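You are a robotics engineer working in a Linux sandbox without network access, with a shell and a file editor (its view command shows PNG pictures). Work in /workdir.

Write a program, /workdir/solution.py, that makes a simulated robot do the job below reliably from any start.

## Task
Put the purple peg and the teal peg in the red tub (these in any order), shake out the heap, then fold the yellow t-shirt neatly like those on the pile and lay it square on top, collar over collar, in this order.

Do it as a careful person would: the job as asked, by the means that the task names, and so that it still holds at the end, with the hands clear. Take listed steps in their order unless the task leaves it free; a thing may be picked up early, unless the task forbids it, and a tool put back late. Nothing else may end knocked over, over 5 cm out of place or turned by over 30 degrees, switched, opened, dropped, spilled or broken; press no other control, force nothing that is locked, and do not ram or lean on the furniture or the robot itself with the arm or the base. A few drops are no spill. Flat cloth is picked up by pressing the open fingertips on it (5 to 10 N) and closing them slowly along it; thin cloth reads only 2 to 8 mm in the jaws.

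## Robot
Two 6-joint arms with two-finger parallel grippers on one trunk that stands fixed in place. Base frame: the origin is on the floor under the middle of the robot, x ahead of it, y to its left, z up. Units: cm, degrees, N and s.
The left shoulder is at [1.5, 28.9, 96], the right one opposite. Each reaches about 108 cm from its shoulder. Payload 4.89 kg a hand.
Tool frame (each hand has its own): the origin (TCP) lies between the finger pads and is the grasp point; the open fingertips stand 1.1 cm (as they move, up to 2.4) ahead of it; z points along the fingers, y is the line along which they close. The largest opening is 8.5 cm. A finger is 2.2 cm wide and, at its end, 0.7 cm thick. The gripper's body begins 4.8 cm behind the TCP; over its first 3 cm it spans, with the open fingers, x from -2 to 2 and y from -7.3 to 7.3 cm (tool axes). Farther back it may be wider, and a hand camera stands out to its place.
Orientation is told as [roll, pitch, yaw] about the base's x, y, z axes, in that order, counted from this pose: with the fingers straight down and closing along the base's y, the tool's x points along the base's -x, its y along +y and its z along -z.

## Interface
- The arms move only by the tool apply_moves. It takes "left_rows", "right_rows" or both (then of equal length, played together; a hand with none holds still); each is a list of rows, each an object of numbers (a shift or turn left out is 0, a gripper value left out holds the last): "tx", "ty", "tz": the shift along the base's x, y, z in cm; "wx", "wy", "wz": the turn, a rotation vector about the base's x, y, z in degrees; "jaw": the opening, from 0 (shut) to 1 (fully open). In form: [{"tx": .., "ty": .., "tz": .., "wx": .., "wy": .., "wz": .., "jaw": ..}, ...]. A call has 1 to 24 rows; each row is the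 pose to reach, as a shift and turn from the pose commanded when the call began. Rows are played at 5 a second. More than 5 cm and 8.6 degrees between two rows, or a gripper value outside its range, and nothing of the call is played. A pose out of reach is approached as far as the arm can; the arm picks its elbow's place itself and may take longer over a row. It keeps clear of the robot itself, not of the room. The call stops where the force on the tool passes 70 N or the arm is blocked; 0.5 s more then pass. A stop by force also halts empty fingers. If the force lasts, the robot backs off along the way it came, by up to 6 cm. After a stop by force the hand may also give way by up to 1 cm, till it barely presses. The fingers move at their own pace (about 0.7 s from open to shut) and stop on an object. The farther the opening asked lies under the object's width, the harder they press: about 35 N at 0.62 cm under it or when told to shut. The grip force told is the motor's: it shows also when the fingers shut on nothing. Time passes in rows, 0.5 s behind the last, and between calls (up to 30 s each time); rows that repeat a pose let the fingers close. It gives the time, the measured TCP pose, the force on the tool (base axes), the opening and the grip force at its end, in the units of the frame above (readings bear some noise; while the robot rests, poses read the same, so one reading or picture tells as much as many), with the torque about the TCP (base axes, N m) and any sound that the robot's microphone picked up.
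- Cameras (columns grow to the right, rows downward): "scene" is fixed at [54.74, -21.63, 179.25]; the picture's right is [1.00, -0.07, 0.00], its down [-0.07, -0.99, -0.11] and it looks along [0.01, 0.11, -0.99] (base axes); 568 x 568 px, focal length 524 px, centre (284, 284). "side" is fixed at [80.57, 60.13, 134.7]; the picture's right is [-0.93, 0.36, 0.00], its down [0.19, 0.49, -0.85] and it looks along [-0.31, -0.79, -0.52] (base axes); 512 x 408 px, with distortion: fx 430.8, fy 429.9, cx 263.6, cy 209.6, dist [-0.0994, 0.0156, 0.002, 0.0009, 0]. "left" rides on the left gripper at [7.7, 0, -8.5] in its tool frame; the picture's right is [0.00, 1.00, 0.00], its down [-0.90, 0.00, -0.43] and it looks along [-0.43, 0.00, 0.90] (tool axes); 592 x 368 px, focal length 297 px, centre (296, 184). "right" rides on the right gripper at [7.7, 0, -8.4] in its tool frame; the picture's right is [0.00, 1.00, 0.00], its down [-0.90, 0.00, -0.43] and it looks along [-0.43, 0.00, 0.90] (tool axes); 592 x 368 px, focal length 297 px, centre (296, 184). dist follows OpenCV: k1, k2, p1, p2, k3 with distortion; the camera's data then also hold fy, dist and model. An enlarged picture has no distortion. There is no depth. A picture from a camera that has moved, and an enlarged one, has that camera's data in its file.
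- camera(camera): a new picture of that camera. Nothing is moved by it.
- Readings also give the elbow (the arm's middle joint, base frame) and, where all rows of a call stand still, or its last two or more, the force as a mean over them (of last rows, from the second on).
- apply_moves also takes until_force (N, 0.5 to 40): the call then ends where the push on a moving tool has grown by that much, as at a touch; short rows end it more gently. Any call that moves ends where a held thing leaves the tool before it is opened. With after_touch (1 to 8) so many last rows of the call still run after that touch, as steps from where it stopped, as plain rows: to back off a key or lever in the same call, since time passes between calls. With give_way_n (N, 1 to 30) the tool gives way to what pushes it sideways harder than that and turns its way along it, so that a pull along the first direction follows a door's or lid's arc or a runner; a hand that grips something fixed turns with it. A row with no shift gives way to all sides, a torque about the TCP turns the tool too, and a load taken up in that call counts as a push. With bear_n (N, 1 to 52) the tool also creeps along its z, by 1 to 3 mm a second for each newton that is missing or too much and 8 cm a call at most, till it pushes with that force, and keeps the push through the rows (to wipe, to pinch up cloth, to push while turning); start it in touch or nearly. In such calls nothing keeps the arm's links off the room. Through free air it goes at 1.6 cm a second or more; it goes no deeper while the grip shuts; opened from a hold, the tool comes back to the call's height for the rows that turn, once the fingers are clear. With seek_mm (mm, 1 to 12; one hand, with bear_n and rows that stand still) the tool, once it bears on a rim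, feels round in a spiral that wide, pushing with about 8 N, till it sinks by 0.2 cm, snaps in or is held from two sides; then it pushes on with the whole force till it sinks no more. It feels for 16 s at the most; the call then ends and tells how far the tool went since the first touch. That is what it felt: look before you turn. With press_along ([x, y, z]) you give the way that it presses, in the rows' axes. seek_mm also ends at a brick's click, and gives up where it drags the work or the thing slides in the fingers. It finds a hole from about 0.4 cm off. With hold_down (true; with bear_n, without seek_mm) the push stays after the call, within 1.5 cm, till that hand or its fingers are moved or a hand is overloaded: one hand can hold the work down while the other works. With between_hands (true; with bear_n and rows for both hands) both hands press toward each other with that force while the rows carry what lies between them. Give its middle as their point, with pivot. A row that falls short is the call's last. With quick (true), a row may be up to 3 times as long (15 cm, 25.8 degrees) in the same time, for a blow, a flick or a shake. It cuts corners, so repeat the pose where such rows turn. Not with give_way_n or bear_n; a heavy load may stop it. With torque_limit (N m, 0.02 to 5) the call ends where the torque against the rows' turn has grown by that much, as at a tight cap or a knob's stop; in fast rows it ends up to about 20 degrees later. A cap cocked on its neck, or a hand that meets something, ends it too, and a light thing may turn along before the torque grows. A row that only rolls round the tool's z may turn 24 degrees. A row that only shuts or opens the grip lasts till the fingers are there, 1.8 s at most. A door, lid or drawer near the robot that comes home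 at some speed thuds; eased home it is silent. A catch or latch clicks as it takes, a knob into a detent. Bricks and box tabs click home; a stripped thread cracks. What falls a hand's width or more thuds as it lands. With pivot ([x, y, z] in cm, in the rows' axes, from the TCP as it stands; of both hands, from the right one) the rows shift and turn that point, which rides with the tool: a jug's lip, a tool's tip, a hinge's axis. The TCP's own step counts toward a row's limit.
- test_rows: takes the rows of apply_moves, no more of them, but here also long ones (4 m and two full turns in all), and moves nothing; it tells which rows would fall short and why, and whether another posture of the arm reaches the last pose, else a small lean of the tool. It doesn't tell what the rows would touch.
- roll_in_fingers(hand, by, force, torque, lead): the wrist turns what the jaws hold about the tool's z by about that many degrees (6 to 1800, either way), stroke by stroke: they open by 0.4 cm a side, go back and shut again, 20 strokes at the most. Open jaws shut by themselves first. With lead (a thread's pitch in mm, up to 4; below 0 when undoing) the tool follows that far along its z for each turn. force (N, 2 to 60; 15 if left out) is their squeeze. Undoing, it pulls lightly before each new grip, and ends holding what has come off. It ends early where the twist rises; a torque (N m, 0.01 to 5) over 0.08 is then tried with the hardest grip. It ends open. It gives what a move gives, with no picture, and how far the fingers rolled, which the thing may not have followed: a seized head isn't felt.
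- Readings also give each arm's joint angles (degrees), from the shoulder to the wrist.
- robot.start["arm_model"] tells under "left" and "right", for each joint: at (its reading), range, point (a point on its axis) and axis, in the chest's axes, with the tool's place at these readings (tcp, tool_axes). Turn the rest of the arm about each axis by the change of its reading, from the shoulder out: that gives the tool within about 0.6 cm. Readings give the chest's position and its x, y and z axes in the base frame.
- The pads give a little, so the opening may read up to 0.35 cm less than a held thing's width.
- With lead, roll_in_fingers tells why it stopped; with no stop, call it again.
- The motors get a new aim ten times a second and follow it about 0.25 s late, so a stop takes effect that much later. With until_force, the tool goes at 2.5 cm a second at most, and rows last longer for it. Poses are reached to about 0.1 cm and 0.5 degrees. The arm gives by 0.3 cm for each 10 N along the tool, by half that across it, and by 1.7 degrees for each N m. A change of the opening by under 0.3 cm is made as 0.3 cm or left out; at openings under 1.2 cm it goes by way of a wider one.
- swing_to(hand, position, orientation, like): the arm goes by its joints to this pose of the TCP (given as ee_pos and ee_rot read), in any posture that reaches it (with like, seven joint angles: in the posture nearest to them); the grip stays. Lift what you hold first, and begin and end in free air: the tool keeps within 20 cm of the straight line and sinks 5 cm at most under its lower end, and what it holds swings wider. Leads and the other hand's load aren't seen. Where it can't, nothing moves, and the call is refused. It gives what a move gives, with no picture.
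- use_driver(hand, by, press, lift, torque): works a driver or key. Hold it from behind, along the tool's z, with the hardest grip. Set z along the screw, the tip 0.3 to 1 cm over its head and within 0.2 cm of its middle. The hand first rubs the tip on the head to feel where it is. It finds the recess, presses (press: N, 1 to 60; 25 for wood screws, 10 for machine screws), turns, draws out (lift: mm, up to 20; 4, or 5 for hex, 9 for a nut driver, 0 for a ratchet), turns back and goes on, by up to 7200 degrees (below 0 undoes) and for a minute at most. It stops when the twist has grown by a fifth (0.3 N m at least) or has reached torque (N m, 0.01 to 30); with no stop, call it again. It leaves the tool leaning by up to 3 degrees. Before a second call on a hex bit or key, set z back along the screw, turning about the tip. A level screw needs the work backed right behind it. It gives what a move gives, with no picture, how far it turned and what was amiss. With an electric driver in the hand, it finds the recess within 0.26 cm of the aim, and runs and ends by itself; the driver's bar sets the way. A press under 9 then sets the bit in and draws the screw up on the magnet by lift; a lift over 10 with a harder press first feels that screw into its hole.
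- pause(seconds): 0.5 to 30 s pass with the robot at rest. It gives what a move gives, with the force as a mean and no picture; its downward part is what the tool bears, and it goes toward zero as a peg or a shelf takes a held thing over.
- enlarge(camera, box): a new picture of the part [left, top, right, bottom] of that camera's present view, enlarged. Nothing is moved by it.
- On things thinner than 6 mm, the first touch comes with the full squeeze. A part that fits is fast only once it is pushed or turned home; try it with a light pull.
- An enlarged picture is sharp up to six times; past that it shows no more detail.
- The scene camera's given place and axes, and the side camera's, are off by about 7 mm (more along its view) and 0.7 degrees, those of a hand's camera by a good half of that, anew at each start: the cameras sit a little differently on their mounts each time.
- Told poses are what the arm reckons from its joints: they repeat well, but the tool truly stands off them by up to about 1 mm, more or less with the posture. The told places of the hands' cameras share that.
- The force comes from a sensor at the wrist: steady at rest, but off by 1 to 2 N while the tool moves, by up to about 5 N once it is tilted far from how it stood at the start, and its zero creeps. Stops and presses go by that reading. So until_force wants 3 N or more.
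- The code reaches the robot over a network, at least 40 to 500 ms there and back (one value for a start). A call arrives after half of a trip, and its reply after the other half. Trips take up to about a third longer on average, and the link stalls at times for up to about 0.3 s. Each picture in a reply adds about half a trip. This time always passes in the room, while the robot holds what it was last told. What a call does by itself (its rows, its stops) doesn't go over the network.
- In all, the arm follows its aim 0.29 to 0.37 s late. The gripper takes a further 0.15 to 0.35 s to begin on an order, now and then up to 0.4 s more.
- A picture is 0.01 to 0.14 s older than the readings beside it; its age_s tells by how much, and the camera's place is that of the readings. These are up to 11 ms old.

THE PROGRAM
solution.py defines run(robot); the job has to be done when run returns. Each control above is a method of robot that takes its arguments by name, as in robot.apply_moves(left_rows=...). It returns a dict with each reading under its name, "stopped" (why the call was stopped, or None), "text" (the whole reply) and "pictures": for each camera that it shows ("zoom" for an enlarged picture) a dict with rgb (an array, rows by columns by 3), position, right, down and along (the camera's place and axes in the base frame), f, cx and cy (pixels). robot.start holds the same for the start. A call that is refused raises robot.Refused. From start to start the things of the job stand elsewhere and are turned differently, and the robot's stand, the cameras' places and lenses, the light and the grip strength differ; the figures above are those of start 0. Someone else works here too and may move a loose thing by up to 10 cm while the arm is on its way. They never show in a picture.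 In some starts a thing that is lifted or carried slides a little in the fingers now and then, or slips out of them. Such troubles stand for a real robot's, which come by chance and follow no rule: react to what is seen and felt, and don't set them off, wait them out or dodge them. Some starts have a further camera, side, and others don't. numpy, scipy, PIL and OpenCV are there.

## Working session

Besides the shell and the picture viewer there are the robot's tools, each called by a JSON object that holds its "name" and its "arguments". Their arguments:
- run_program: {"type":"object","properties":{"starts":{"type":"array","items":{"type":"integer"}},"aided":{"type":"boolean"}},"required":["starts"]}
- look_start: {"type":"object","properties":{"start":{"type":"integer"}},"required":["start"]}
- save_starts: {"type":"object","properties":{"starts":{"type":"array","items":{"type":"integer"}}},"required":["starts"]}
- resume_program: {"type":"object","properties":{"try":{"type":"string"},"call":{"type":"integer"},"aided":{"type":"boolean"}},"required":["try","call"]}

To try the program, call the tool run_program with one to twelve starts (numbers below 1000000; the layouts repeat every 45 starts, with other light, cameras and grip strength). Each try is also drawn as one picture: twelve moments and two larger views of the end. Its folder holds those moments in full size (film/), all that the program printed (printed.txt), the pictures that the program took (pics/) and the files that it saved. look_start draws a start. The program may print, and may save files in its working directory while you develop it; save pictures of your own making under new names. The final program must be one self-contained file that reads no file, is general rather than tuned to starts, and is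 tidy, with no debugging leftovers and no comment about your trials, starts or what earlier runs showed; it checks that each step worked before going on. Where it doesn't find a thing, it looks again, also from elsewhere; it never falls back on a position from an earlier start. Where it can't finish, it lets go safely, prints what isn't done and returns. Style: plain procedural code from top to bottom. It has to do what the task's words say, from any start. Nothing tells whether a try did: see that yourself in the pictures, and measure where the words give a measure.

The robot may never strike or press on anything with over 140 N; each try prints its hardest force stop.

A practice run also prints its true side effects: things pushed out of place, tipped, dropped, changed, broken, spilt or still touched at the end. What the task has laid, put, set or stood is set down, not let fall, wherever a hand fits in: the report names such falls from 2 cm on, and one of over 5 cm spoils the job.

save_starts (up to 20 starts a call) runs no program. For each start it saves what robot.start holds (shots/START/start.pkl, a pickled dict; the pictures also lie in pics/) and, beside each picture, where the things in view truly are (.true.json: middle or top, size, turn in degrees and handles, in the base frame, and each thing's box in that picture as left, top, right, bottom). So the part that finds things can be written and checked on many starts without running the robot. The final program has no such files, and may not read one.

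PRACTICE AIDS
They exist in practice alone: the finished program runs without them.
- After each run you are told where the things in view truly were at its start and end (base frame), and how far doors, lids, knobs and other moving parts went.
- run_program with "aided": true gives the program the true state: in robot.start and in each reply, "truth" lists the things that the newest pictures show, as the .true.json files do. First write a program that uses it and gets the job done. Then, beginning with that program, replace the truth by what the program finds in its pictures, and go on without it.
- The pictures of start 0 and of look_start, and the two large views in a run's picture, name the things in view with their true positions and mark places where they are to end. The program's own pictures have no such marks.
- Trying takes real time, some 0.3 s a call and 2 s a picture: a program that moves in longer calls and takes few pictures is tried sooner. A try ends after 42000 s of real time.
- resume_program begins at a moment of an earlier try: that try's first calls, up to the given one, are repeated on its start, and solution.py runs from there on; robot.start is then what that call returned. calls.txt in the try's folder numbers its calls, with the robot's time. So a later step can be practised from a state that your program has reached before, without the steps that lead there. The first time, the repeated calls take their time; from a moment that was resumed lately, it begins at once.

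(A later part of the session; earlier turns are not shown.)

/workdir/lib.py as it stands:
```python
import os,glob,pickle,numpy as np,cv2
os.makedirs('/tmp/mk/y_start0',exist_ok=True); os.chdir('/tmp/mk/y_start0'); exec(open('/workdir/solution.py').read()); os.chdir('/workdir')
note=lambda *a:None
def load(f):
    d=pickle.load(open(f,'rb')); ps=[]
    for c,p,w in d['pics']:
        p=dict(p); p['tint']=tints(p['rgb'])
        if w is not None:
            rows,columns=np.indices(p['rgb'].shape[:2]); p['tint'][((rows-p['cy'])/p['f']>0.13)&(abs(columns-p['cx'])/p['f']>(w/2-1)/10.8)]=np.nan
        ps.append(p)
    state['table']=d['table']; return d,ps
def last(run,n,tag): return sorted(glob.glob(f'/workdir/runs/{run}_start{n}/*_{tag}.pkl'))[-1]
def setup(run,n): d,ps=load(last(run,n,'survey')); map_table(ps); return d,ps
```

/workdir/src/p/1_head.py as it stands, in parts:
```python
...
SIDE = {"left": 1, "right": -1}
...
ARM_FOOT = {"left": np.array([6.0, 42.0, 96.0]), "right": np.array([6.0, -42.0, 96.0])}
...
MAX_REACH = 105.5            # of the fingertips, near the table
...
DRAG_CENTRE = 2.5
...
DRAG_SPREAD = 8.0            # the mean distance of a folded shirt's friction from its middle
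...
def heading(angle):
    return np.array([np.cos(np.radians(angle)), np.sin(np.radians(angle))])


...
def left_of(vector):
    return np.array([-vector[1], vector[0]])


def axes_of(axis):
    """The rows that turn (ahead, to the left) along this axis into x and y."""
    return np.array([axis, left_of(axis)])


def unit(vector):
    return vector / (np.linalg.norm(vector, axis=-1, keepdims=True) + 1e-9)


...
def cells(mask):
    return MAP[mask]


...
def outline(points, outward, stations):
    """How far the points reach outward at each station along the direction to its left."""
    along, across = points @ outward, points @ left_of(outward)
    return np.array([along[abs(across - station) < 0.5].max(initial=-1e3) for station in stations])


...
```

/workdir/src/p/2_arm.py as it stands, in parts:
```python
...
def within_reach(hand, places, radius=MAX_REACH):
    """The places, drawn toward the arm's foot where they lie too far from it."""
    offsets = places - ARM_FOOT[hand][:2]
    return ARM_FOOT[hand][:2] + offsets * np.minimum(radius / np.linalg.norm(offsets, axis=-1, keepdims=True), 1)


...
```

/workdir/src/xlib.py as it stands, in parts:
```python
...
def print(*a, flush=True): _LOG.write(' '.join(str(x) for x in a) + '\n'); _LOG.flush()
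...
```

```bash
cd /workdir; cat > /tmp/far.py <<'E'
import re
exec(open('/workdir/lib.py').read())
def arr(s): return np.array([float(x) for x in s.split()])
L={}
for dn in sorted(glob.glob('/workdir/runs/01[3-7]_start*')):
    n=int(dn.split('start')[-1]); t=open(dn+'/log.txt').read().split('TRUTH laid')[0]
    P=re.findall(r'\npile \{origin:\[(.*?)\] axis:<(.*?)> width:(\S+) length:(\S+) middle:\[(.*?)\]',t)
    B=re.findall(r'\nbundle \{origin:\[(.*?)\] axis:<(.*?)> width:(\S+) length:(\S+) middle:\[(.*?)\]',t)
    if P and len(B)>1: L[n%45]=(dn[-12:],arr(P[-1][4]),float(P[-1][1]),arr(B[-1][4]),float(B[-1][1]))
pickle.dump(L,open('/tmp/farL.pkl','wb'))
def path(start,corner,axis,goal,new_axis,REACH,LIM):
    lever=corner-[DRAG_CENTRE,0]
    first, last = [unit(lever) @ axes_of(each) for each in (axis, new_axis)]
    trail = (lever @ lever + DRAG_SPREAD ** 2) / np.linalg.norm(lever)
    ends = start - trail * first, goal - trail * last
    pulls = np.linalg.norm(goal - start) * np.linspace(0.1, 0.8, 12)
    share = np.linspace(0, 1, 49)[:, None]; paths = []
    for out in pulls:
        for into in pulls:
            second, third = ends[0] + out * first, ends[1] - into * last
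            near = (1 - share) ** 2 * ends[0] + 2 * share * (1 - share) * second + share ** 2 * third
            far = (1 - share) ** 2 * second + 2 * share * (1 - share) * third + share ** 2 * ends[1]
            paths.append(within_reach("right", near + share * (far - near) + trail * unit(far - near), REACH))
    paths = np.array(paths); headings = np.tile(first, paths.shape[:2] + (1,))
    for step in range(1, len(share)): headings[:, step] = unit(paths[:, step] - paths[:, step - 1] + trail * headings[:, step - 1])
    slant = np.degrees(np.arccos(np.clip((unit(np.diff(paths, axis=1)) * headings[:, 1:]).sum(-1), -1, 1)))
    miss = np.degrees(np.linalg.norm(headings[:, -1] - last, axis=1))
    reach = np.linalg.norm(paths - ARM_FOOT["right"][:2], axis=-1).max(1)
    best = (miss ** 2 / 4 + (slant.max(1) / 15) ** 2 + slant[:, -8:].mean(1) / 10 + np.maximum(reach - 100, 0) / 5+np.maximum(slant[:,-8:].max(1)-LIM,0)**2/4).argmin()
    return '%4.1f/%2.0f/%2.0f/%3.0f'%(miss[best],slant[best].max(),slant[best,-1],reach[best])
for k in sorted(L):
    dn,pm,pa,bm,ba=L[k]; s='%2d %s pile %s %4.1f b %s %3.0f |'%(k,dn,pm,pa,bm,ba)
    for c0,R,LIM in (((-8.6,-5.8),107,999),((-8.6,-5.8),109,999),((-8.6,-5.8),109,50),((-6.0,-5.5),109,50),((-4.0,-5.5),109,50)):
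        for d in np.arange(0,3.2,.5):
            corner=np.array(c0)+[0,d]; goal=pm+(corner-[0.4,0.35])@axes_of(heading(pa))
            if np.linalg.norm(goal-ARM_FOOT['right'][:2])<MAX_REACH: break
        s+=' '+path(bm+corner@axes_of(heading(ba)),corner,heading(ba),goal,heading(pa),R,LIM)+'(%.0f,%.1f)'%(np.linalg.norm(goal-ARM_FOOT['right'][:2]),d)
    print(s)
E
python3 /tmp/far.py
```

```text
 0 017_start315 pile [100.8 -44.5] 53.3 b [76.  -1.8] 121 |  1.1/34/23/104(95,0.0)  1.1/34/23/104(95,0.0)  1.1/34/23/104(95,0.0)  1.0/29/20/102(96,0.0)  0.6/26/13/100(97,0.0)
 1 013_start136 pile [ 99.4 -45.1] 44.9 b [70.4 -5.3] 150 |  1.1/38/38/104(92,0.0)  1.1/38/38/104(92,0.0)  1.1/38/38/104(92,0.0)  1.1/33/33/103(94,0.0)  1.1/30/27/101(95,0.0)
 2 013_start137 pile [106.2 -41.4] 57.5 b [76.2 -1.4] 125 |  2.0/38/31/107(101,0.0)  1.2/35/25/108(101,0.0)  1.2/35/25/108(101,0.0)  1.1/30/21/107(102,0.0)  1.0/25/19/104(103,0.0)
 3 017_start318 pile [108.2 -50.1] 36.8 b [77.5 -6.3] 125 | 12.7/51/38/107(100,0.0)  8.6/53/41/109(100,0.0)  8.9/56/36/109(100,0.0)  6.9/46/35/109(102,0.0)  3.5/41/39/109(103,0.0)
 4 017_start319 pile [ 98.6 -56.4] 33.9 b [ 70.7 -10.6] 126 |  1.6/44/26/107(92,0.0)  1.6/44/22/108(92,0.0)  1.6/44/22/108(92,0.0)  1.5/40/19/106(93,0.0)  1.0/34/31/102(95,0.0)
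 5 015_start230 pile [104.1 -46.8] 50.1 b [77.8 -8.5] 126 |  1.9/42/30/107(98,0.0)  1.3/41/29/108(98,0.0)  1.3/41/29/108(98,0.0)  1.2/37/21/107(99,0.0)  1.2/31/23/104(100,0.0)
 6 013_start141 pile [101.6 -43.4] 44.9 b [76.3 -0.7] 122 |  1.3/39/28/107(94,0.0)  1.3/39/28/107(94,0.0)  1.3/39/28/107(94,0.0)  1.3/35/20/106(96,0.0)  1.2/30/22/103(97,0.0)
 7 013_start142 pile [ 95.2 -42.2] 45.4 b [67.8 -2.9] 149 |  1.0/39/35/101(88,0.0)  1.0/39/35/101(88,0.0)  1.0/39/35/101(88,0.0)  1.1/34/31/ 99(89,0.0)  1.1/31/26/ 97(91,0.0)
 8 017_start323 pile [ 98.2 -47.3] 47.5 b [74.8 -4.4] 128 |  1.3/36/27/102(92,0.0)  1.3/36/27/102(92,0.0)  1.3/36/27/102(92,0.0)  1.2/32/19/101(93,0.0)  0.7/27/12/ 98(94,0.0)
 9 014_start189 pile [ 99.5 -43.2] 38.8 b [74.3 -2.2] 123 |  1.6/45/27/107(91,0.0)  1.5/45/27/107(91,0.0)  1.5/45/27/107(91,0.0)  1.4/40/24/106(93,0.0)  1.3/36/20/104(94,0.0)
10 016_start280 pile [109.7 -31.4] 57.5 b [83.3 10.8] 126 |  9.3/36/32/107(104,0.0)  5.2/37/33/109(104,0.0)  5.2/37/33/109(104,0.0)  3.3/31/29/109(105,0.0)  4.9/34/28/109(105,1.5)
11 017_start326 pile [109.5 -32.6] 36.2 b [80.4  6.5] 128 | 18.7/70/63/107(100,0.0) 11.2/90/90/109(100,0.0) 17.0/55/34/109(100,0.0) 14.1/53/41/109(102,0.0) 11.7/46/36/109(103,0.0)
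12 014_start192 pile [103.6 -41.3] 75.0 b [75.1 -6.2] 127 |  0.8/26/22/102(102,0.0)  0.8/26/22/102(102,0.0)  0.8/26/22/102(102,0.0)  0.7/22/17/102(102,0.0)  0.4/19/ 6/102(102,0.0)
13 016_start283 pile [ 99.4 -43.5] 38.7 b [76.6 -1.4] 131 |  1.5/42/26/107(91,0.0)  1.5/42/26/107(91,0.0)  1.5/42/26/107(91,0.0)  0.9/38/30/105(93,0.0)  0.9/34/ 1/104(94,0.0)
14 017_start329 pile [101.7 -45. ] 24.2 b [76.4 -1.7] 127 |  3.5/60/58/107(91,0.0)  2.1/57/48/109(91,0.0)  3.5/55/42/109(91,0.0)  1.8/50/42/109(93,0.0)  1.2/40/39/109(95,0.0)
15 014_start195 pile [ 98.8 -54.6] 35.7 b [71.5 -8.4] 125 |  1.6/42/25/107(92,0.0)  1.6/43/21/107(92,0.0)  1.6/43/21/107(92,0.0)  1.6/37/23/105(93,0.0)  0.9/34/22/102(95,0.0)
18 014_start198 pile [102.7 -45.2] 66.7 b [71.3 -5.8] 122 |  0.9/31/19/102(100,0.0)  0.9/31/19/102(100,0.0)  0.9/31/19/102(100,0.0)  0.9/25/21/101(100,0.0)  0.8/20/14/101(101,0.0)
19 014_start199 pile [ 96.4 -47.4] 43.9 b [71.9 -5. ] 130 |  1.4/40/23/103(90,0.0)  1.4/40/23/103(90,0.0)  1.4/40/23/103(90,0.0)  1.4/35/21/100(91,0.0)  0.8/30/13/ 98(92,0.0)
20 017_start335 pile [ 95.9 -42.1] 49.8 b [71.5  0.2] 129 |  1.3/36/27/100(89,0.0)  1.3/36/27/100(89,0.0)  1.3/36/27/100(89,0.0)  1.2/32/19/ 99(91,0.0)  0.7/27/ 1/ 96(92,0.0)
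21 /015_start21 pile [100.8 -38. ] 66.8 b [76.2  3.6] 130 |  0.6/24/11/100(97,0.0)  0.6/24/11/100(97,0.0)  0.6/24/11/100(97,0.0)  0.5/23/ 3/ 99(98,0.0)  0.4/25/13/ 98(98,0.0)
22 017_start337 pile [ 97.8 -47.5] 26.8 b [73.4 -5.2] 130 |  2.2/51/32/107(88,0.0)  1.8/50/27/109(88,0.0)  1.8/50/27/109(88,0.0)  1.7/45/24/108(90,0.0)  1.1/39/35/105(91,0.0)
23 /015_start23 pile [ 99.  -54.7] 52.9 b [ 69.5 -11.1] 128 |  1.2/35/20/102(95,0.0)  1.2/35/20/102(95,0.0)  1.2/35/20/102(95,0.0)  1.2/29/22/ 99(96,0.0)  0.7/27/ 8/ 98(97,0.0)
24 016_start294 pile [107.7 -47.8] 53.5 b [77.2 -5.9] 123 |  4.7/41/35/107(103,0.0)  2.0/39/32/109(103,0.0)  2.0/39/32/109(103,0.0)  1.2/31/22/108(104,0.0)  1.1/26/20/106(105,0.0)
25 016_start295 pile [107.9 -36.6] 47.6 b [80.1  7. ] 131 |  7.4/51/51/107(101,0.0)  4.3/45/42/109(101,0.0)  4.3/45/42/109(101,0.0)  2.8/36/34/109(102,0.0)  0.9/28/28/109(103,0.0)
26 /017_start26 pile [104.3 -37.8] 44.6 b [78.8  5.9] 126 |  3.3/44/39/107(96,0.0)  2.1/40/30/109(96,0.0)  2.1/40/30/109(96,0.0)  1.3/34/25/109(98,0.0)  0.8/29/12/107(99,0.0)
27 /017_start27 pile [ 96.9 -45. ] 51.4 b [73.3 -3.4] 126 |  1.2/36/24/100(91,0.0)  1.2/36/24/100(91,0.0)  1.2/36/24/100(91,0.0)  1.1/30/23/ 98(92,0.0)  0.7/27/13/ 96(93,0.0)
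28 /017_start28 pile [103.9 -38.8] 43.8 b [78.3  5. ] 128 |  2.2/45/44/107(96,0.0)  1.9/40/30/109(96,0.0)  1.9/40/30/109(96,0.0)  1.4/34/21/109(97,0.0)  0.8/29/17/106(99,0.0)
29 /017_start29 pile [111.1 -51.1] 67.9 b [ 82.  -13.5] 127 | 11.1/58/27/107(106,3.0)  7.0/52/29/109(106,3.0)  7.0/52/29/109(106,3.0)  5.9/52/26/109(107,3.0)  4.2/50/23/109(107,3.0)
```

```bash
cd /workdir; python3 /tmp/cal3.py 017 | cut -c1-220
```

```text
017 26  0 e -13.4 true e -16.1 sw  2.5 miss  3.0 pred  0.0 y  -5.5 ang  -2.9 mid [-1.51 -0.4 ] size [21.  15.8] true c [-1.05 -0.37] bundle 24.4 15.4 shove [-4.58 -0.72] lean [46.5 11.3] goal [-10.94  -5.42]
017 26  1 e -16.7 true e -20.9 sw  3.7 miss  1.6 pred -0.0 y  -1.0 ang   3.0 mid [-1.08  1.48] size [21.9  17.28] true c [-1.36  1.02] bundle 23.3 17.2 shove [0. 0.] lean [33.4  7.8] goal [-10.51  -5.48]
017 27  0 e  -3.4 true e  -6.3 sw  0.6 miss  1.1 pred -0.0 y   1.8 ang   8.4 mid [-2.54  2.28] size [24.34 17.51] true c [-2.01  1.31] bundle 24.4 17.5 shove [0. 0.] lean [17.8  9.2] goal [-11.52  -5.88]
017 27  1 e  -1.4 true e   2.3 sw  0.2 miss  0.7 pred -0.0 y   3.4 ang   5.4 mid [-0.84  2.08] size [21.09 19.59] true c [-0.73  1.34] bundle 21.4 18.1 shove [0. 0.] lean [18.6  7.3] goal [-9.66 -5.76]
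017 28  0 e -14.9 true e -20.5 sw  3.4 miss  1.1 pred  0.0 y  -3.5 ang   1.4 mid [-0.82  0.69] size [22.61 19.2 ] true c [-1.86  0.5 ] bundle 23.8 19.0 shove [-0.21 -0.08] lean [38.4  7.8] goal [-10.88  -6.54]
017 28  1 e -10.4 true e -16.3 sw  2.3 miss  0.9 pred  0.0 y   0.4 ang   8.1 mid [-0.47  2.19] size [20.18 22.74] true c [-0.98  1.15] bundle 21.8 22.0 shove [0. 0.] lean [38.6  7.4] goal [-9.17 -7.49]
017 29  0 e -21.8 true e -24.3 sw  3.2 miss  8.7 pred -0.0 y   5.8 ang   9.5 mid [-0.89  1.18] size [21.89 18.75] true c [-0.93  1.67] bundle 22.7 17.2 shove [0. 0.] lean [44.2  9.1] goal [-10.64  -3.86]
017 29  1 e -12.0 true e -22.7 sw  1.3 miss  6.7 pred  0.0 y   0.1 ang  11.1 mid [-1.89  0.39] size [20.33 21.24] true c [-1.53  0.54] bundle 22.2 20.9 shove [0. 0.] lean [45.  13.2] goal [-10.43  -4.86]
017 315 0 e  -6.2 true e  -8.8 sw  1.3 miss  1.0 pred  0.0 y   0.2 ang   6.4 mid [-1.72  1.34] size [22.22 20.03] true c [-1.9  1.2] bundle 24.0 18.8 shove [-0.08 -0.06] lean [23.1  8.6] goal [-10.68  -6.92]
017 315 1 e  -2.1 true e  -0.3 sw  0.4 miss  0.5 pred -0.0 y   0.8 ang   3.7 mid [-1.57  1.34] size [20.91 22.6 ] true c [-1.46  1.78] bundle 22.2 21.4 shove [0. 0.] lean [23.7  7. ] goal [-9.64 -7.64]
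017 318 0 e  -8.3 true e  -9.4 sw -0.7 miss 11.0 pred -0.0 y   6.5 ang   9.7 mid [-1.78  1.29] size [22.95 17.37] true c [-3.07  0.87] bundle 23.7 15.2 shove [-0.06 -0.08] lean [47.2 10.2] goal [-10.6  -5.4]
017 318 1 e -17.2 true e -22.6 sw  2.1 miss  8.7 pred -0.0 y  -6.6 ang   4.3 mid [1.5  0.76] size [21.55 18.48] true c [1.76 1.57] bundle 23.1 17.6 shove [0. 0.] lean [48.4  7.9] goal [-8.93 -6.  ]
017 319 0 e -22.3 true e -27.4 sw  5.1 miss  1.6 pred  0.0 y  -1.5 ang   1.4 mid [-0.77  0.73] size [22.41 18.21] true c [-1.57  1.26] bundle 23.3 17.8 shove [-1.35 -0.43] lean [29.5  4.6] goal [-10.38  -6.62]
017 319 1 e  -6.5 true e  -8.2 sw  1.4 miss  0.8 pred  0.0 y  -3.7 ang   0.4 mid [-0.81  0.03] size [20.55 20.1 ] true c [-0.85  0.69] bundle 21.8 20.3 shove [-2.9  -1.51] lean [24.5  4.4] goal [-9.37 -7.6 ]
017 323 0 e  -7.8 true e -11.2 sw  1.7 miss  0.8 pred  0.0 y  -2.5 ang   2.7 mid [-1.35  1.03] size [19.97 17.66] true c [-1.72  1.26] bundle 21.8 18.2 shove [0. 0.] lean [23.2  8.2] goal [-10.14  -6.72]
017 323 1 e  -1.9 true e  -2.6 sw  0.3 miss  0.6 pred  0.0 y  -4.3 ang   3.0 mid [-0.28  1.2 ] size [19.71 21.25] true c [-0.16  1.63] bundle 20.3 20.8 shove [0. 0.] lean [19.2  5.5] goal [-8.31 -7.07]
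017 326 0 e -10.5 true e -12.8 sw -0.4 miss 12.2 pred  0.0 y  -1.7 ang  10.6 mid [-2.24 -0.13] size [22.51 18.44] true c [-2.98 -1.05] bundle 24.2 17.5 shove [-0.06 -0.08] lean [45.8 12.3] goal [-11.22  -6.43]
017 326 1 e  -6.4 true e -10.2 sw -1.6 miss 12.8 pred  0.0 y   3.0 ang   5.2 mid [-0.32  2.21] size [20.67 22.55] true c [-1.07  2.26] bundle 21.5 19.9 shove [-0.06 -0.08] lean [42.6 14.6] goal [-8.64 -6.95]
017 329 0 e -22.6 true e -19.9 sw  5.0 miss  2.2 pred  0.0 y   0.2 ang   2.3 mid [-1.75 -0.06] size [22.08 17.8 ] true c [-1.48  0.09] bundle 22.9 16.2 shove [-0.04 -0.09] lean [38.4  7.8] goal [-11.14  -6.03]
017 329 1 e -22.1 true e -21.8 sw  5.0 miss  1.8 pred -0.0 y  -2.1 ang   2.7 mid [-2.24  0.08] size [21.49 17.71] true c [-1.81  0.34] bundle 22.2 17.0 shove [0. 0.] lean [38.7  7. ] goal [-10.76  -6.41]
017 335 0 e  -4.6 true e  -7.5 sw  0.9 miss  0.8 pred  0.0 y  -5.9 ang   0.1 mid [-0.56  0.22] size [19.83 18.62] true c [-0.13  0.29] bundle 22.7 18.7 shove [-5.72 -2.32] lean [18.2  8.4] goal [-9.85 -6.85]
017 335 1 e   0.9 true e   1.1 sw -0.4 miss  0.7 pred  0.0 y  -1.2 ang   6.6 mid [0.15 1.65] size [21.03 22.67] true c [-0.38  1.1 ] bundle 21.2 21.4 shove [0. 0.] lean [19.8  2.9] goal [-8.3 -7.4]
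017 337 0 e -11.9 true e -16.4 sw  2.6 miss  1.1 pred -0.0 y  -5.6 ang   1.2 mid [ 0.56 -0.24] size [22.27 18.92] true c [-0.    0.22] bundle 22.8 18.1 shove [-0.49 -0.32] lean [24.3  0.3] goal [-9.86 -6.98]
017 337 1 e  -7.8 true e -15.5 sw  1.6 miss  1.2 pred -0.0 y  -3.6 ang   3.4 mid [0.75 0.87] size [20.94 21.73] true c [0.08 0.72] bundle 21.6 21.5 shove [0. 0.] lean [25.   0.7] goal [-8.55 -7.55]
first y mean -0.98 sd 3.97 [   -4.13  -425.5  -1744.02  -424.84] res 2.99
first ang mean 4.23 sd 4.28 [   3.25 -110.81 -454.92 -110.19] res 2.79
first mid x mean -1.28 sd 0.80 [  -1.61 -127.78 -523.66 -127.8 ] res 0.62
first mid y mean 0.66 sd 0.77 [   1.09  -45.24 -185.6   -45.27] res 0.72
all y mean -1.11 sd 3.46 [  -1.67  -70.77 -290.39  -70.47] res 3.16
all ang mean 4.49 sd 3.59 [  4.07  31.91 130.28  32.3 ] res 2.91
all mid x mean -0.94 sd 0.98 [  -0.81 -116.55 -477.87 -116.56] res 0.94
all mid y mean 0.93 sd 0.80 [  1.42 -20.91 -85.96 -20.95] res 0.71
```

```bash
cd /workdir; for n in 26 27 28 29 315 318 319 323 326 329 335 337; do echo "== $n"; grep -h -E "^(frame|strip|bundle|laid|TRUTH laid)" runs/017_start$n/log.txt | head -6 | sed -E 's/origin:\[[^]]*\] //; s/middle:\[[^]]*\] //; s/own_corners.*neck/neck/' | cut -c1-230; done; python3 - <<'E'
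import pickle,glob
d=pickle.load(open(sorted(glob.glob('/workdir/runs/017_start315/*_laid.pkl'))[0],'rb'))
for k in ('yellow t-shirt','folded blue t-shirt'): print(d['truth'][k])
E
```

```text
== 26
frame {axis:<2.5> width:32.06 length:42.14 sides:[19.98 19.9] area:1394}
strip {axis:<4.6> width:14.59 length:42.63 sides:[7.486 8.101] area:631.9}
bundle {axis:<4.2> width:15.09 length:22.04 sides:[7.714 7.862] area:333.2}
bundle {axis:<126.1> width:15.37 length:24.35 sides:[8.128 8.15] area:371.1}
laid {axis:<40.7> width:15.18 length:21.07 sides:[9.534 8.09] area:316.9} beyond [ 1.  -0.8 -1.1 -1. ] short [4.2 0.6 0.6 1.1]
TRUTH laid {centre:[103.9 -38.4 79.6] top_z:82.1 neck:[112.3 -30.8 76.2]}
== 27
frame {axis:<0.4> width:29.9 length:42.83 sides:[23.81 22.72] area:1385}
strip {axis:<3.6> width:15.13 length:42.32 sides:[8.143 8.682] area:668.4}
bundle {axis:<3.2> width:16.79 length:21.74 sides:[8.611 8.513] area:360.8}
bundle {axis:<126.3> width:17.53 length:24.44 sides:[9.334 9.503] area:419.8}
laid {axis:<57.6> width:16.44 length:23.99 sides:[9.359 9.992] area:396.8} beyond [ 4.2 -2.   0.3  1.9] short [0.7 0.7 0.7 0.7]
TRUTH laid {centre:[95.5 -45.3 79.6] top_z:82.3 neck:[103.9 -35.9 78.3]}
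== 28
frame {axis:<-0.4> width:30.5 length:43.15 sides:[23.1 22.4] area:1400}
strip {axis:<3.3> width:15.5 length:43.12 sides:[8.559 10.49] area:712.4}
bundle {axis:<0.2> width:18.05 length:21.49 sides:[9.116 9.413] area:375}
bundle {axis:<127.8> width:18.96 length:23.83 sides:[10.45 9.914] area:432.4}
laid {axis:<44.5> width:19.04 length:23.1 sides:[10.37 10.02] area:426.2} beyond [ 1.  -0.   0.   1.1] short [0.7 0.7 0.7 0.7]
TRUTH laid {centre:[102.5 -39.5 79.6] top_z:82.1 neck:[111 -29.5 78.3]}
== 29
frame {axis:<3.9> width:31.92 length:42.45 sides:[22.63 20.59] area:1421}
strip {axis:<7.6> width:15.15 length:43.25 sides:[7.95 9] area:677.7}
bundle {axis:<6.9> width:16.46 length:21.34 sides:[8.381 8.417] area:349.9}
bundle {axis:<127.0> width:17.17 length:22.69 sides:[9.134 9.214] area:382.8}
laid {axis:<76.7> width:17.55 length:22.81 sides:[9.395 9.698] area:391.1} beyond [ 0.  -1.8  0.2  2.6] short [0.7 0.7 0.7 0.7]
TRUTH laid {centre:[108.7 -50.1 79.6] top_z:82.1 neck:[111.4 -38.2 78.3]}
== 315
frame {axis:<0.0> width:31.75 length:41.5 sides:[23.37 23.37] area:1427}
strip {axis:<1.5> width:15.17 length:42.16 sides:[8.737 9.647] area:687.8}
bundle {axis:<1.9> width:17.47 length:21.83 sides:[9.071 9.251] area:377.3}
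bundle {axis:<120.8> width:18.75 length:23.97 sides:[9.823 9.946] area:441.9}
laid {axis:<59.2> width:19.71 length:22.87 sides:[10.38 11.41] area:437.9} beyond [ 1.2 -0.6 -0.6  2.6] short [0.7 0.7 0.7 0.7]
TRUTH laid {centre:[99 -44.6 79.3] top_z:81.6 neck:[105.9 -35 78.3]}
== 318
frame {axis:<0.8> width:31.01 length:41.82 sides:[19.96 19.34] area:1327}
strip {axis:<2.0> width:13.96 length:42.69 sides:[7.309 7.994] area:612}
bundle {axis:<1.1> width:14.89 length:21.51 sides:[7.546 7.553] area:323}
bundle {axis:<124.8> width:15.19 length:23.72 sides:[7.81 8.346] area:359.5}
laid {axis:<45.8> width:15.95 length:23.07 sides:[8.685 8.407] area:357.5} beyond [ 2.1 -1.8 -0.3  1.4] short [0.7 0.7 0.7 0.7]
TRUTH laid {centre:[105.4 -50.8 79.7] top_z:82.6 neck:[113.4 -41.5 78.3]}
== 319
frame {axis:<0.9> width:30.31 length:41.83 sides:[23.47 22.8] area:1381}
strip {axis:<2.9> width:16.14 length:41.63 sides:[8.746 9.013] area:695.2}
bundle {axis:<2.8> width:17.55 length:21.67 sides:[8.933 8.95] area:371.4}
bundle {axis:<126.1> width:17.76 length:23.28 sides:[9.823 9.578] area:399.9}
laid {axis:<34.4> width:18.48 length:23 sides:[9.493 9.582] area:409.8} beyond [ 0.2 -1.3  0.4  1. ] short [0.7 0.7 0.7 0.7]
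TRUTH laid {centre:[97 -55.4 79.6] top_z:81.9 neck:[106.8 -47.8 77.9]}
== 323
frame {axis:<-0.4> width:29.29 length:41.75 sides:[22.41 20.6] area:1304}
strip {axis:<1.7> width:15.28 length:43.71 sides:[8.819 8.869] area:703.6}
bundle {axis:<-0.4> width:17.51 length:20.75 sides:[9.086 9.169] area:355.1}
bundle {axis:<127.6> width:18.17 length:21.82 sides:[9.605 9.556] area:379.8}
laid {axis:<49.4> width:17.4 length:20.36 sides:[9.248 9.787] area:348.6} beyond [-0.  -1.  -0.9  1.3] short [0.7 0.7 0.7 0.7]
TRUTH laid {centre:[96.5 -46.9 79.8] top_z:82.6 neck:[104.6 -39.1 78.3]}
== 326
frame {axis:<-0.3> width:30.79 length:44.02 sides:[24.52 22.73] area:1459}
strip {axis:<2.3> width:14.24 length:43.54 sides:[7.824 8.691] area:657.1}
bundle {axis:<1.5> width:16.26 length:21.6 sides:[8.616 8.296] area:352.1}
bundle {axis:<127.6> width:17.47 length:24.24 sides:[9.11 9.211] area:407.2}
laid {axis:<46.7> width:16.85 length:21.56 sides:[10.94 9.737] area:361.5} beyond [ 2.2 -0.  -0.7  0.9] short [0.7 0.7 0.7 0.7]
TRUTH laid {centre:[108.1 -34.5 79.7] top_z:82.7 neck:[117 -26.3 78.3]}
== 329
frame {axis:<-1.2> width:31.92 length:41.67 sides:[22.01 19.47] area:1368}
strip {axis:<0.3> width:14.11 length:42.48 sides:[7.837 7.712] area:622.8}
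bundle {axis:<0.1> width:15.55 length:21 sides:[8.072 7.936] area:327.6}
bundle {axis:<127.1> width:16.2 length:22.93 sides:[8.352 8.712] area:358.2}
laid {axis:<25.2> width:17.27 length:22.52 sides:[9.544 9.868] area:379.1} beyond [ 0.7 -0.2 -0.3  0.4] short [0.7 0.7 0.7 0.7]
TRUTH laid {centre:[101.3 -44.6 79.7] top_z:82.3 neck:[112 -42.2 78.3]}
== 335
frame {axis:<0.0> width:30.9 length:44.25 sides:[23.19 22.81] area:1442}
strip {axis:<2.8> width:15.66 length:43.54 sides:[8.912 9.874] area:724.3}
bundle {axis:<1.4> width:18.3 length:20.88 sides:[9.481 9.484] area:381.1}
bundle {axis:<129.3> width:18.72 length:22.66 sides:[9.994 10.09] area:413.8}
laid {axis:<48.3> width:18.46 length:20.34 sides:[10.07 9.764] area:361.1} beyond [-0.5  0.2 -1.5  0.2] short [6.8 0.7 0.7 0.7]
TRUTH laid {centre:[95.7 -41.9 79.2] top_z:81.8 neck:[102.8 -35.1 75.2]}
== 337
frame {axis:<0.6> width:30.6 length:42.28 sides:[22.32 19.68] area:1375}
strip {axis:<4.6> width:16.17 length:42.98 sides:[8.364 9.845] area:708}
bundle {axis:<2.0> width:17.69 length:21.04 sides:[9.042 8.991] area:366.3}
bundle {axis:<130.0> width:18.11 length:22.77 sides:[9.43 9.49] area:398.8}
laid {axis:<27.2> width:18.34 length:22.56 sides:[9.8 10.15] area:393.6} beyond [-0.4  0.4  1.   0.2] short [0.8 0.7 0.7 0.7]
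TRUTH laid {centre:[97.6 -47 79.6] top_z:82.2 neck:[106.7 -40 78.6]}
{'name': 'yellow t-shirt', 'centre': [99.0, -44.6, 79.3], 'corners': [[87.7, -50.0, 80.1], [99.9, -57.9, 79.6], [113.8, -42.1, 79.1], [96.6, -30.4, 78.3]], 'top_z': 81.6, 'own_corners': [[96.7, -32.2, 77.8], [102.7, -39.1, 79.0], [100.2, -37.8, 79.2], [105.5, -42.1, 79.2]], 'lies_open': 0.3, 'neck': [105.9, -35.0, 78.3]}
{'name': 'folded blue t-shirt', 'centre': [101.1, -43.9, 77.1], 'size': [18.9, 22.9, 2.1], 'yaw': -37.0, 'tilt': 0, 'foot_top_z': [76.1, 78.2]}
```

```bash
cd /workdir; for b in 014 015 016 017; do echo $b; grep -E "^(WIDTH_MARGIN|TAPER|COLLAR_SHIFT|LENGTH_MARGIN|FOLD_ARCH)" bak/p_$b/1_head.py | tr '\n' ' '; grep -n "slack =" bak/p_$b/5_cloth.py; done; cat src/v15.py src/v16.py; cat > /tmp/wid.py <<'E'
import re,glob,numpy as np,sys
np.set_printoptions(precision=2,suppress=True,linewidth=200)
def arr(s): return np.array([float(x) for x in s.split()])
R=[]
for run in sys.argv[1].split(','):
  for dn in sorted(glob.glob(f'/workdir/runs/{run}_start*')):
    t=open(dn+'/log.txt').read().split('TRUTH laid')[0]
    g=lambda k:[(float(a),float(b),arr(c)) for a,b,c in re.findall(r'\n'+k+r' \{origin:\S+ +\S* *axis:<\S+> width:(\S+) length:(\S+) middle:\[.*?\] sides:\[(.*?)\]',t.replace('[ ','[').replace(' ]',']'))]
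    F,S,B,Ld,P=g('frame'),g('strip'),g('bundle'),g('laid'),g('pile felt')
    if not(F and S and len(B)>1): continue
    ns=len(re.findall(r'\nside (left|right) \{\w',t))
    f=F[-1]; print(dn[-12:],'pile %.1f'%P[-1][0],'frame %.1f x %.1f'%f[:2],f[2],'folds',ns,'strip %.1f'%S[0][0],S[0][2],'b1 %.1f %.1f'%B[0][:2],'b2 %.1f %.1f'%B[1][:2],B[1][2].sum().round(1),'laid',Ld and (Ld[0][0],Ld[0][2].sum().round(1)))
    R.append([f[0],f[1],f[2].mean(),ns,S[0][0],S[0][2].sum(),B[0][0],B[1][0],B[1][2].sum(),Ld[0][2].sum() if Ld else np.nan,B[0][1],B[1][1],S[0][1]])
R=np.array(R); R=R[np.isfinite(R).all(1)&(R[:,3]==2)]
for j,name in ((5,'strip sides'),(6,'b1'),(7,'b2'),(8,'b2 sides'),(9,'laid sides')):
    for cols in ([2],[0,2]):
        X=np.c_[np.ones(len(R)),R[:,cols]-R[:,cols].mean(0)]; w=np.linalg.lstsq(X,R[:,j],rcond=None)[0]; print(name,'sd %.2f'%R[:,j].std(),w,'res %.2f'%(R[:,j]-X@w).std())
print(R.mean(0))
for j in (10,11):
    X=np.c_[np.ones(len(R)),R[:,[1,12]]-R[:,[1,12]].mean(0)]; w=np.linalg.lstsq(X,R[:,j],rcond=None)[0]; print('len sd %.2f'%R[:,j].std(),w,'res %.2f'%(R[:,j]-X@w).std())
E
python3 /tmp/wid.py 015,016,017
```

```text
014
FOLD_ARCH = 0.8 WIDTH_MARGIN = -0.3 TAPER = 1.4 COLLAR_SHIFT = 1.5 LENGTH_MARGIN = 0.7 238:            slack = np.interp(radius, (4, 10), (-0.5, 0.6))
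015
FOLD_ARCH = 0.8 WIDTH_MARGIN = 0.2 TAPER = 2.0 COLLAR_SHIFT = 1.5 LENGTH_MARGIN = 1.0 267:            slack = np.interp(radius, (4, 10), (-0.5, 0.6))
016
FOLD_ARCH = 0.8 WIDTH_MARGIN = -0.1 TAPER = 1.5 COLLAR_SHIFT = 1.5 LENGTH_MARGIN = 1.0 267:            slack = np.interp(radius, (4, 10), (-0.5, 0.6))
017
FOLD_ARCH = 0.8 WIDTH_MARGIN = -0.1 TAPER = 1.5 COLLAR_SHIFT = 1.5 LENGTH_MARGIN = 1.0 268:            slack = np.interp(radius, (4, 10), (-0.5, 0.6))
VARIANTS = {n: dict(DRAG_LIFT=l, DRAG_DESCENT=d, FORCE_REDO=int(n in (229, 239))) for n, l, d in [
    (229, 8., 1.6), (230, 8., .8), (233, 10., 1.6), (238, 10., .8), (239, 12., 1.6), (236, 12., .8),
    (20, 8., .8), (21, 10., 1.6), (22, 12., .8), (23, 8., 1.6), (24, 10., .8), (25, 12., 1.6)]}
VARIANTS = {n: dict(SWERVE_ADD=b) for n, b in {294: 3, 292: 3, 283: 3, 274: -3, 278: -3, 290: -3}.items()}
/015_start20 pile 17.1 frame 30.9 x 43.0 [23.85 21.9 ] folds 2 strip 14.6 [8.45 8.6 ] b1 16.9 20.8 b2 17.2 21.2 18.9 laid (16.93, np.float64(18.2))
/015_start21 pile 17.2 frame 30.9 x 41.3 [23.83 22.17] folds 2 strip 13.9 [8.28 8.28] b1 16.2 20.8 b2 16.7 21.8 18.0 laid (17.73, np.float64(19.1))
/015_start22 pile 16.9 frame 31.6 x 40.6 [18.12 23.13] folds 2 strip 14.2 [9.38 8.37] b1 17.5 22.7 b2 19.1 24.5 21.4 laid (18.26, np.float64(21.2))
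015_start229 pile 17.3 frame 31.7 x 41.6 [20.96 20.16] folds 2 strip 14.7 [8.43 8.59] b1 16.4 22.5 b2 16.6 20.7 18.3 laid (17.37, np.float64(17.9))
/015_start23 pile 17.6 frame 30.7 x 41.5 [23.23 21.02] folds 2 strip 15.5 [ 8.59 10.12] b1 18.0 22.0 b2 18.8 24.1 19.6 laid (19.75, np.float64(21.3))
015_start230 pile 17.3 frame 29.6 x 41.4 [21.85 18.72] folds 2 strip 15.1 [8.44 9.54] b1 17.8 22.2 b2 18.3 23.7 19.5 laid (18.75, np.float64(19.2))
015_start233 pile 17.3 frame 30.0 x 42.1 [22.66 20.33] folds 2 strip 14.7 [ 7.91 10.49] b1 17.9 20.2 b2 19.1 21.6 21.0 laid (19.72, np.float64(20.7))
015_start236 pile 17.4 frame 30.2 x 42.8 [21.84 20.46] folds 2 strip 14.4 [8.65 9.3 ] b1 17.2 21.8 b2 17.7 24.0 19.8 laid (18.09, np.float64(20.4))
015_start238 pile 17.6 frame 30.5 x 42.2 [23.17 22.08] folds 2 strip 17.0 [10.14  9.09] b1 19.1 22.9 b2 20.9 22.9 22.0 laid (21.36, np.float64(22.6))
015_start239 pile 17.2 frame 31.6 x 42.1 [19.32 20.3 ] folds 2 strip 13.9 [7.89 8.76] b1 15.6 21.8 b2 16.8 24.7 18.8 laid (17.05, np.float64(18.9))
/015_start24 pile 17.7 frame 30.0 x 41.2 [21.4  20.63] folds 2 strip 14.8 [8.02 9.77] b1 17.5 21.4 b2 18.2 22.9 19.8 laid (19.2, np.float64(20.8))
/015_start25 pile 17.4 frame 30.7 x 43.1 [18.18 21.79] folds 2 strip 15.8 [9.01 8.76] b1 18.2 21.8 b2 19.6 24.2 20.5 laid (19.24, np.float64(21.1))
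016_start270 pile 17.3 frame 31.3 x 43.3 [22.09 20.19] folds 2 strip 15.3 [8.21 9.1 ] b1 16.6 21.1 b2 17.7 23.0 18.5 laid (18.35, np.float64(20.0))
016_start273 pile 17.4 frame 31.9 x 42.5 [21.02 20.48] folds 2 strip 14.1 [7.42 7.85] b1 14.8 21.4 b2 15.9 23.6 16.8 laid (17.05, np.float64(17.9))
016_start278 pile 17.1 frame 30.6 x 43.8 [23.97 20.4 ] folds 2 strip 15.6 [9.19 9.82] b1 18.6 20.3 b2 19.6 21.8 20.5 laid (18.71, np.float64(19.7))
016_start280 pile 17.2 frame 31.1 x 42.4 [24.48 22.31] folds 2 strip 15.2 [8.11 9.08] b1 16.8 21.8 b2 17.1 24.3 18.0 laid (17.65, np.float64(19.4))
016_start281 pile 17.2 frame 30.9 x 43.4 [24.39 21.32] folds 2 strip 15.1 [8.45 9.56] b1 17.3 22.0 b2 18.2 23.8 19.4 laid (18.62, np.float64(20.2))
016_start283 pile 17.4 frame 30.1 x 43.9 [23.01 20.99] folds 2 strip 14.9 [8.56 9.5 ] b1 18.0 21.2 b2 18.5 22.0 19.9 laid (18.68, np.float64(19.8))
016_start284 pile 17.3 frame 31.9 x 42.3 [20.8  20.98] folds 2 strip 15.0 [8.21 8.94] b1 16.4 21.4 b2 16.9 24.5 17.6 laid (16.78, np.float64(19.2))
016_start290 pile 17.0 frame 30.8 x 44.0 [17.7  23.08] folds 2 strip 14.0 [8.87 7.69] b1 16.0 19.9 b2 16.4 22.4 17.8 laid (15.75, np.float64(16.8))
016_start292 pile 17.4 frame 31.5 x 42.4 [21.65 18.37] folds 2 strip 14.3 [7.98 7.8 ] b1 15.6 20.6 b2 15.8 22.6 16.6 laid (15.77, np.float64(16.9))
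016_start294 pile 18.2 frame 30.4 x 42.4 [24.21 22.8 ] folds 2 strip 15.6 [8.4  9.41] b1 17.3 21.6 b2 17.6 23.3 18.4 laid (18.74, np.float64(19.2))
016_start295 pile 17.7 frame 31.0 x 44.4 [21.16 22.08] folds 2 strip 16.1 [8.64 9.37] b1 17.9 21.7 b2 18.8 23.2 19.7 laid (19.05, np.float64(20.1))
/017_start26 pile 17.4 frame 32.1 x 42.1 [19.98 19.9 ] folds 2 strip 14.6 [7.49 8.1 ] b1 15.1 22.0 b2 15.4 24.4 16.3 laid (15.18, np.float64(17.6))
/017_start27 pile 17.0 frame 29.9 x 42.8 [23.81 22.72] folds 2 strip 15.1 [8.14 8.68] b1 16.8 21.7 b2 17.5 24.4 18.8 laid (16.44, np.float64(19.4))
/017_start28 pile 17.4 frame 30.5 x 43.1 [23.1 22.4] folds 2 strip 15.5 [ 8.56 10.49] b1 18.1 21.5 b2 19.0 23.8 20.4 laid (19.04, np.float64(20.4))
/017_start29 pile 17.4 frame 31.9 x 42.5 [22.63 20.59] folds 2 strip 15.2 [7.95 9.  ] b1 16.5 21.3 b2 17.2 22.7 18.3 laid (17.55, np.float64(19.1))
017_start315 pile 17.5 frame 31.8 x 41.5 [23.37 23.37] folds 2 strip 15.2 [8.74 9.65] b1 17.5 21.8 b2 18.8 24.0 19.8 laid (19.71, np.float64(21.8))
017_start318 pile 17.1 frame 31.0 x 41.8 [19.96 19.34] folds 2 strip 14.0 [7.31 7.99] b1 14.9 21.5 b2 15.2 23.7 16.2 laid (15.95, np.float64(17.1))
017_start319 pile 17.6 frame 30.3 x 41.8 [23.47 22.8 ] folds 2 strip 16.1 [8.75 9.01] b1 17.6 21.7 b2 17.8 23.3 19.4 laid (18.48, np.float64(19.1))
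017_start323 pile 16.9 frame 29.3 x 41.8 [22.41 20.6 ] folds 2 strip 15.3 [8.82 8.87] b1 17.5 20.8 b2 18.2 21.8 19.2 laid (17.4, np.float64(19.0))
017_start326 pile 17.4 frame 30.8 x 44.0 [24.52 22.73] folds 2 strip 14.2 [7.82 8.69] b1 16.3 21.6 b2 17.5 24.2 18.3 laid (16.85, np.float64(20.7))
017_start329 pile 17.2 frame 31.9 x 41.7 [22.01 19.47] folds 2 strip 14.1 [7.84 7.71] b1 15.6 21.0 b2 16.2 22.9 17.1 laid (17.27, np.float64(19.4))
017_start335 pile 17.6 frame 30.9 x 44.2 [23.19 22.81] folds 2 strip 15.7 [8.91 9.87] b1 18.3 20.9 b2 18.7 22.7 20.1 laid (18.46, np.float64(19.8))
017_start337 pile 17.7 frame 30.6 x 42.3 [22.32 19.68] folds 2 strip 16.2 [8.36 9.85] b1 17.7 21.0 b2 18.1 22.8 18.9 laid (18.34, np.float64(20.0))
strip sides sd 1.06 [17.42  0.38] res 0.96
strip sides sd 1.06 [17.42 -0.62  0.28] res 0.86
b1 sd 1.07 [17.02  0.37] res 0.97
b1 sd 1.07 [17.02 -0.76  0.24] res 0.82
b2 sd 1.26 [17.74  0.38] res 1.18
b2 sd 1.26 [17.74 -0.74  0.26] res 1.06
b2 sides sd 1.39 [18.96  0.36] res 1.32
b2 sides sd 1.39 [18.96 -0.84  0.23] res 1.19
laid sides sd 1.34 [19.54  0.44] res 1.22
laid sides sd 1.34 [19.54 -0.28  0.4 ] res 1.21
[30.88 42.5  21.65  2.   15.   17.42 17.02 17.74 18.96 19.54 21.45 23.18 43.  ]
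len sd 0.66 [21.45 -0.18 -0.15] res 0.62
len sd 1.03 [23.18  0.08 -0.43] res 1.00
```

```bash
cd /workdir; grep -h "^side" runs/017_start26/log.txt; cat > /tmp/wid2.py <<'E'
import re,sys
exec(open('/workdir/lib.py').read())
np.set_printoptions(precision=2,suppress=True,linewidth=220)
def arr(s): return np.array([float(x) for x in s.split()])
R=[]
for run in sys.argv[1].split(','):
  for dn in sorted(glob.glob(f'/workdir/runs/{run}_start*')):
    t=open(dn+'/log.txt').read().split('TRUTH laid')[0].replace('[ ','[').replace(' ]',']')
    g=lambda k:[(float(a),float(b),arr(c),arr(o),float(x)) for o,x,a,b,c in re.findall(r'\n'+k+r' \{origin:\[(.*?)\] axis:<(\S+)> width:(\S+) length:(\S+) middle:\[.*?\] sides:\[(.*?)\]',t)]
    F,S,B,Ld,P=g('frame'),g('strip'),g('bundle'),g('laid'),g('pile felt')
    sd=re.findall(r'\nside (left|right) \{(\w.*?)\} \[(.*?)\] <(\S+)>',t); fs=sorted(glob.glob(dn+'/*_side.pkl'))
    if not(F and S and len(B)>1 and Ld and len(sd)==2 and len(fs)==2): continue
    ax=heading(F[-1][4]); row=[]
    for (h,gr,line,o),f in zip(sd,fs):
        d=pickle.load(open(f,'rb')); m=np.unpackbits(d['mask'])[:480*600].reshape(480,600)>0
        o=heading(float(o)); s=-SIDE[h]
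        e=outline(cells(m)-arr(line),o,s*np.array([4,8,12,16,20,24,28,32,36]))
        G={k:(arr(v)-arr(line))@o for k,v in re.findall(r'(\w+):\[(.*?)\]',gr)}
        other=outline(cells(m)-F[-1][3],-SIDE[h]*left_of(ax),-s*np.array([4,8,12,16]))
        row+=[e[:3].mean(),e[3:6].mean(),e[6:].mean(),G[h],other.mean()-F[-1][0]/2]
    row+=[B[1][0]-P[-1][0],B[1][2].sum()-P[-1][0],Ld[0][2].sum()-P[-1][0],F[-1][0]]
    print(dn[-12:],np.array(row)); R.append(row+[run=='015'])
R=np.array(R); np.save('/tmp/w2.npy',R); print(R.mean(0),'\n',R.std(0)); print(np.corrcoef(R.T)[[5,6,7,10,11,12]])
E
python3 /tmp/wid2.py 015,016,017
```

```text
side left {left:[96.5 23.1] right:[65.7 17.9]} [63.8  9. ] <96.6>
side left {} [63.8  9. ] <96.6>
side right {left:[ 67.3 -13.6] right:[ 99.1 -16.2]} [64.5 -5.2] <-87.5>
side right {} [64.5 -5.2] <-87.5>
/015_start21 [    0.25     0.12    -0.19    14.24    -0.22    -0.44  -334.25 -1000.      14.58    -7.79    -0.58     0.78     1.88    30.95]
/015_start22 [   -0.72    -1.36    -1.7      8.52    -0.39     0.48  -333.83 -1000.      13.85    -9.2      2.15     4.52     4.26    31.64]
015_start229 [    0.19    -0.08    -0.28    11.05    -0.15    -0.18  -333.77 -1000.      12.25    -7.97    -0.69     0.96     0.65    31.69]
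/015_start23 [   -0.15     0.07    -0.15    13.31    -0.35     0.79  -333.61 -1000.      13.46    -7.48     1.1      1.98     3.61    30.71]
015_start230 [   -0.22     0.21    -0.1     12.32    -0.11     0.87  -334.26 -1000.      11.29    -7.07     1.07     2.23     1.94    29.59]
015_start233 [   -0.26    -0.08    -0.28    12.99    -0.13     0.42  -334.2  -1000.      12.66    -7.35     1.86     3.79     3.48    30.  ]
015_start238 [   -0.84    -0.82    -1.07    13.56    -0.31     1.29  -333.94 -1000.      13.49    -7.98     3.25     4.35     5.05    30.48]
015_start239 [    0.61     0.48     0.06     9.44    -0.05    -1.18  -333.82 -1000.      13.      -7.97    -0.42     1.56     1.66    31.62]
/015_start24 [    0.64     0.53    -0.07    11.88    -0.06    -0.09  -334.32 -1000.      13.03    -6.13     0.5      2.14     3.07    30.02]
/015_start25 [   -0.54    -0.71    -1.14     8.48    -0.2      0.67  -333.83 -1000.      13.29    -8.28     2.2      3.08     3.7     30.66]
016_start270 [ 0.32  0.9   0.46 12.51 -0.2  -0.24 -0.38 -0.44 12.61 -7.2   0.39  1.25  2.72 31.28]
/017_start26 [-0.   -0.42 -1.05 10.25 -0.28 -0.09 -0.49 -0.54 12.5  -8.41 -1.98 -1.07  0.27 32.06]
/017_start27 [-0.5  -0.33 -0.25 14.63 -0.    0.89  0.64  0.64 15.33 -7.77  0.53  1.84  2.35 29.9 ]
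/017_start28 [-0.29  0.21  0.04 13.52 -0.09  0.6   0.6   0.76 14.86 -7.53  1.53  2.93  2.96 30.5 ]
/017_start29 [-0.4  -0.1  -0.22 13.02 -0.21  0.31  0.13 -0.13 12.23 -8.19 -0.27  0.91  1.65 31.92]
017_start315 [ 0.1   0.24  0.06 13.73 -0.1  -0.22  0.2   0.7  16.   -7.78  1.28  2.3   4.32 31.75]
017_start318 [-0.28 -0.55 -1.56 10.12 -0.07 -0.53 -0.36 -0.2  11.86 -8.05 -1.93 -0.96 -0.03 31.01]
017_start319 [ 0.08  0.15  0.04 13.7  -0.12  0.58  0.44  0.46 15.3  -6.93  0.12  1.76  1.44 30.31]
017_start323 [ 0.    0.23  0.3  12.99 -0.4   0.63  0.55  0.71 13.48 -6.82  1.25  2.24  2.11 29.29]
017_start326 [-0.76 -0.68 -0.76 14.84 -0.17 -0.07  0.11  0.22 15.42 -8.3   0.05  0.9   3.26 30.79]
017_start329 [-0.88 -1.14 -1.33 12.57 -0.13  0.31  0.39  0.14 11.92 -9.27 -1.05 -0.19  2.16 31.92]
017_start335 [ 0.08  0.37  0.55 13.61 -0.04  0.22  0.3   0.47 15.2  -7.42  1.11  2.47  2.22 30.9 ]
017_start337 [ 0.86  1.05  0.81 12.57 -0.14 -0.08 -0.37 -0.41 11.84 -6.39  0.42  1.23  2.26 30.6 ]
[  -0.12   -0.07   -0.34   12.34   -0.17    0.22 -145.13 -434.68   13.45   -7.71    0.52    1.78    2.48   30.85    0.43] 
 [  0.47   0.59   0.66   1.8    0.11   0.55 165.63 495.82   1.34   0.75   1.27   1.41   1.25   0.77   0.5 ]
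[[-0.58 -0.33 -0.13  0.28 -0.32  1.   -0.08 -0.08  0.11  0.03  0.65  0.55  0.46 -0.51  0.08]
 [-0.03  0.13  0.2   0.37  0.21 -0.08  1.    1.    0.24  0.02 -0.36 -0.47 -0.32  0.13 -1.  ]
 [-0.02  0.13  0.2   0.37  0.21 -0.08  1.    1.    0.24  0.02 -0.36 -0.47 -0.32  0.13 -1.  ]
 [-0.27 -0.06  0.1   0.11 -0.27  0.65 -0.36 -0.36  0.29  0.16  1.    0.96  0.86 -0.46  0.36]
 [-0.21 -0.08  0.07  0.01 -0.21  0.55 -0.47 -0.47  0.3   0.13  0.96  1.    0.8  -0.41  0.47]
 [-0.33 -0.18 -0.05  0.17 -0.28  0.46 -0.32 -0.32  0.38 -0.03  0.86  0.8   1.   -0.19  0.32]]
```

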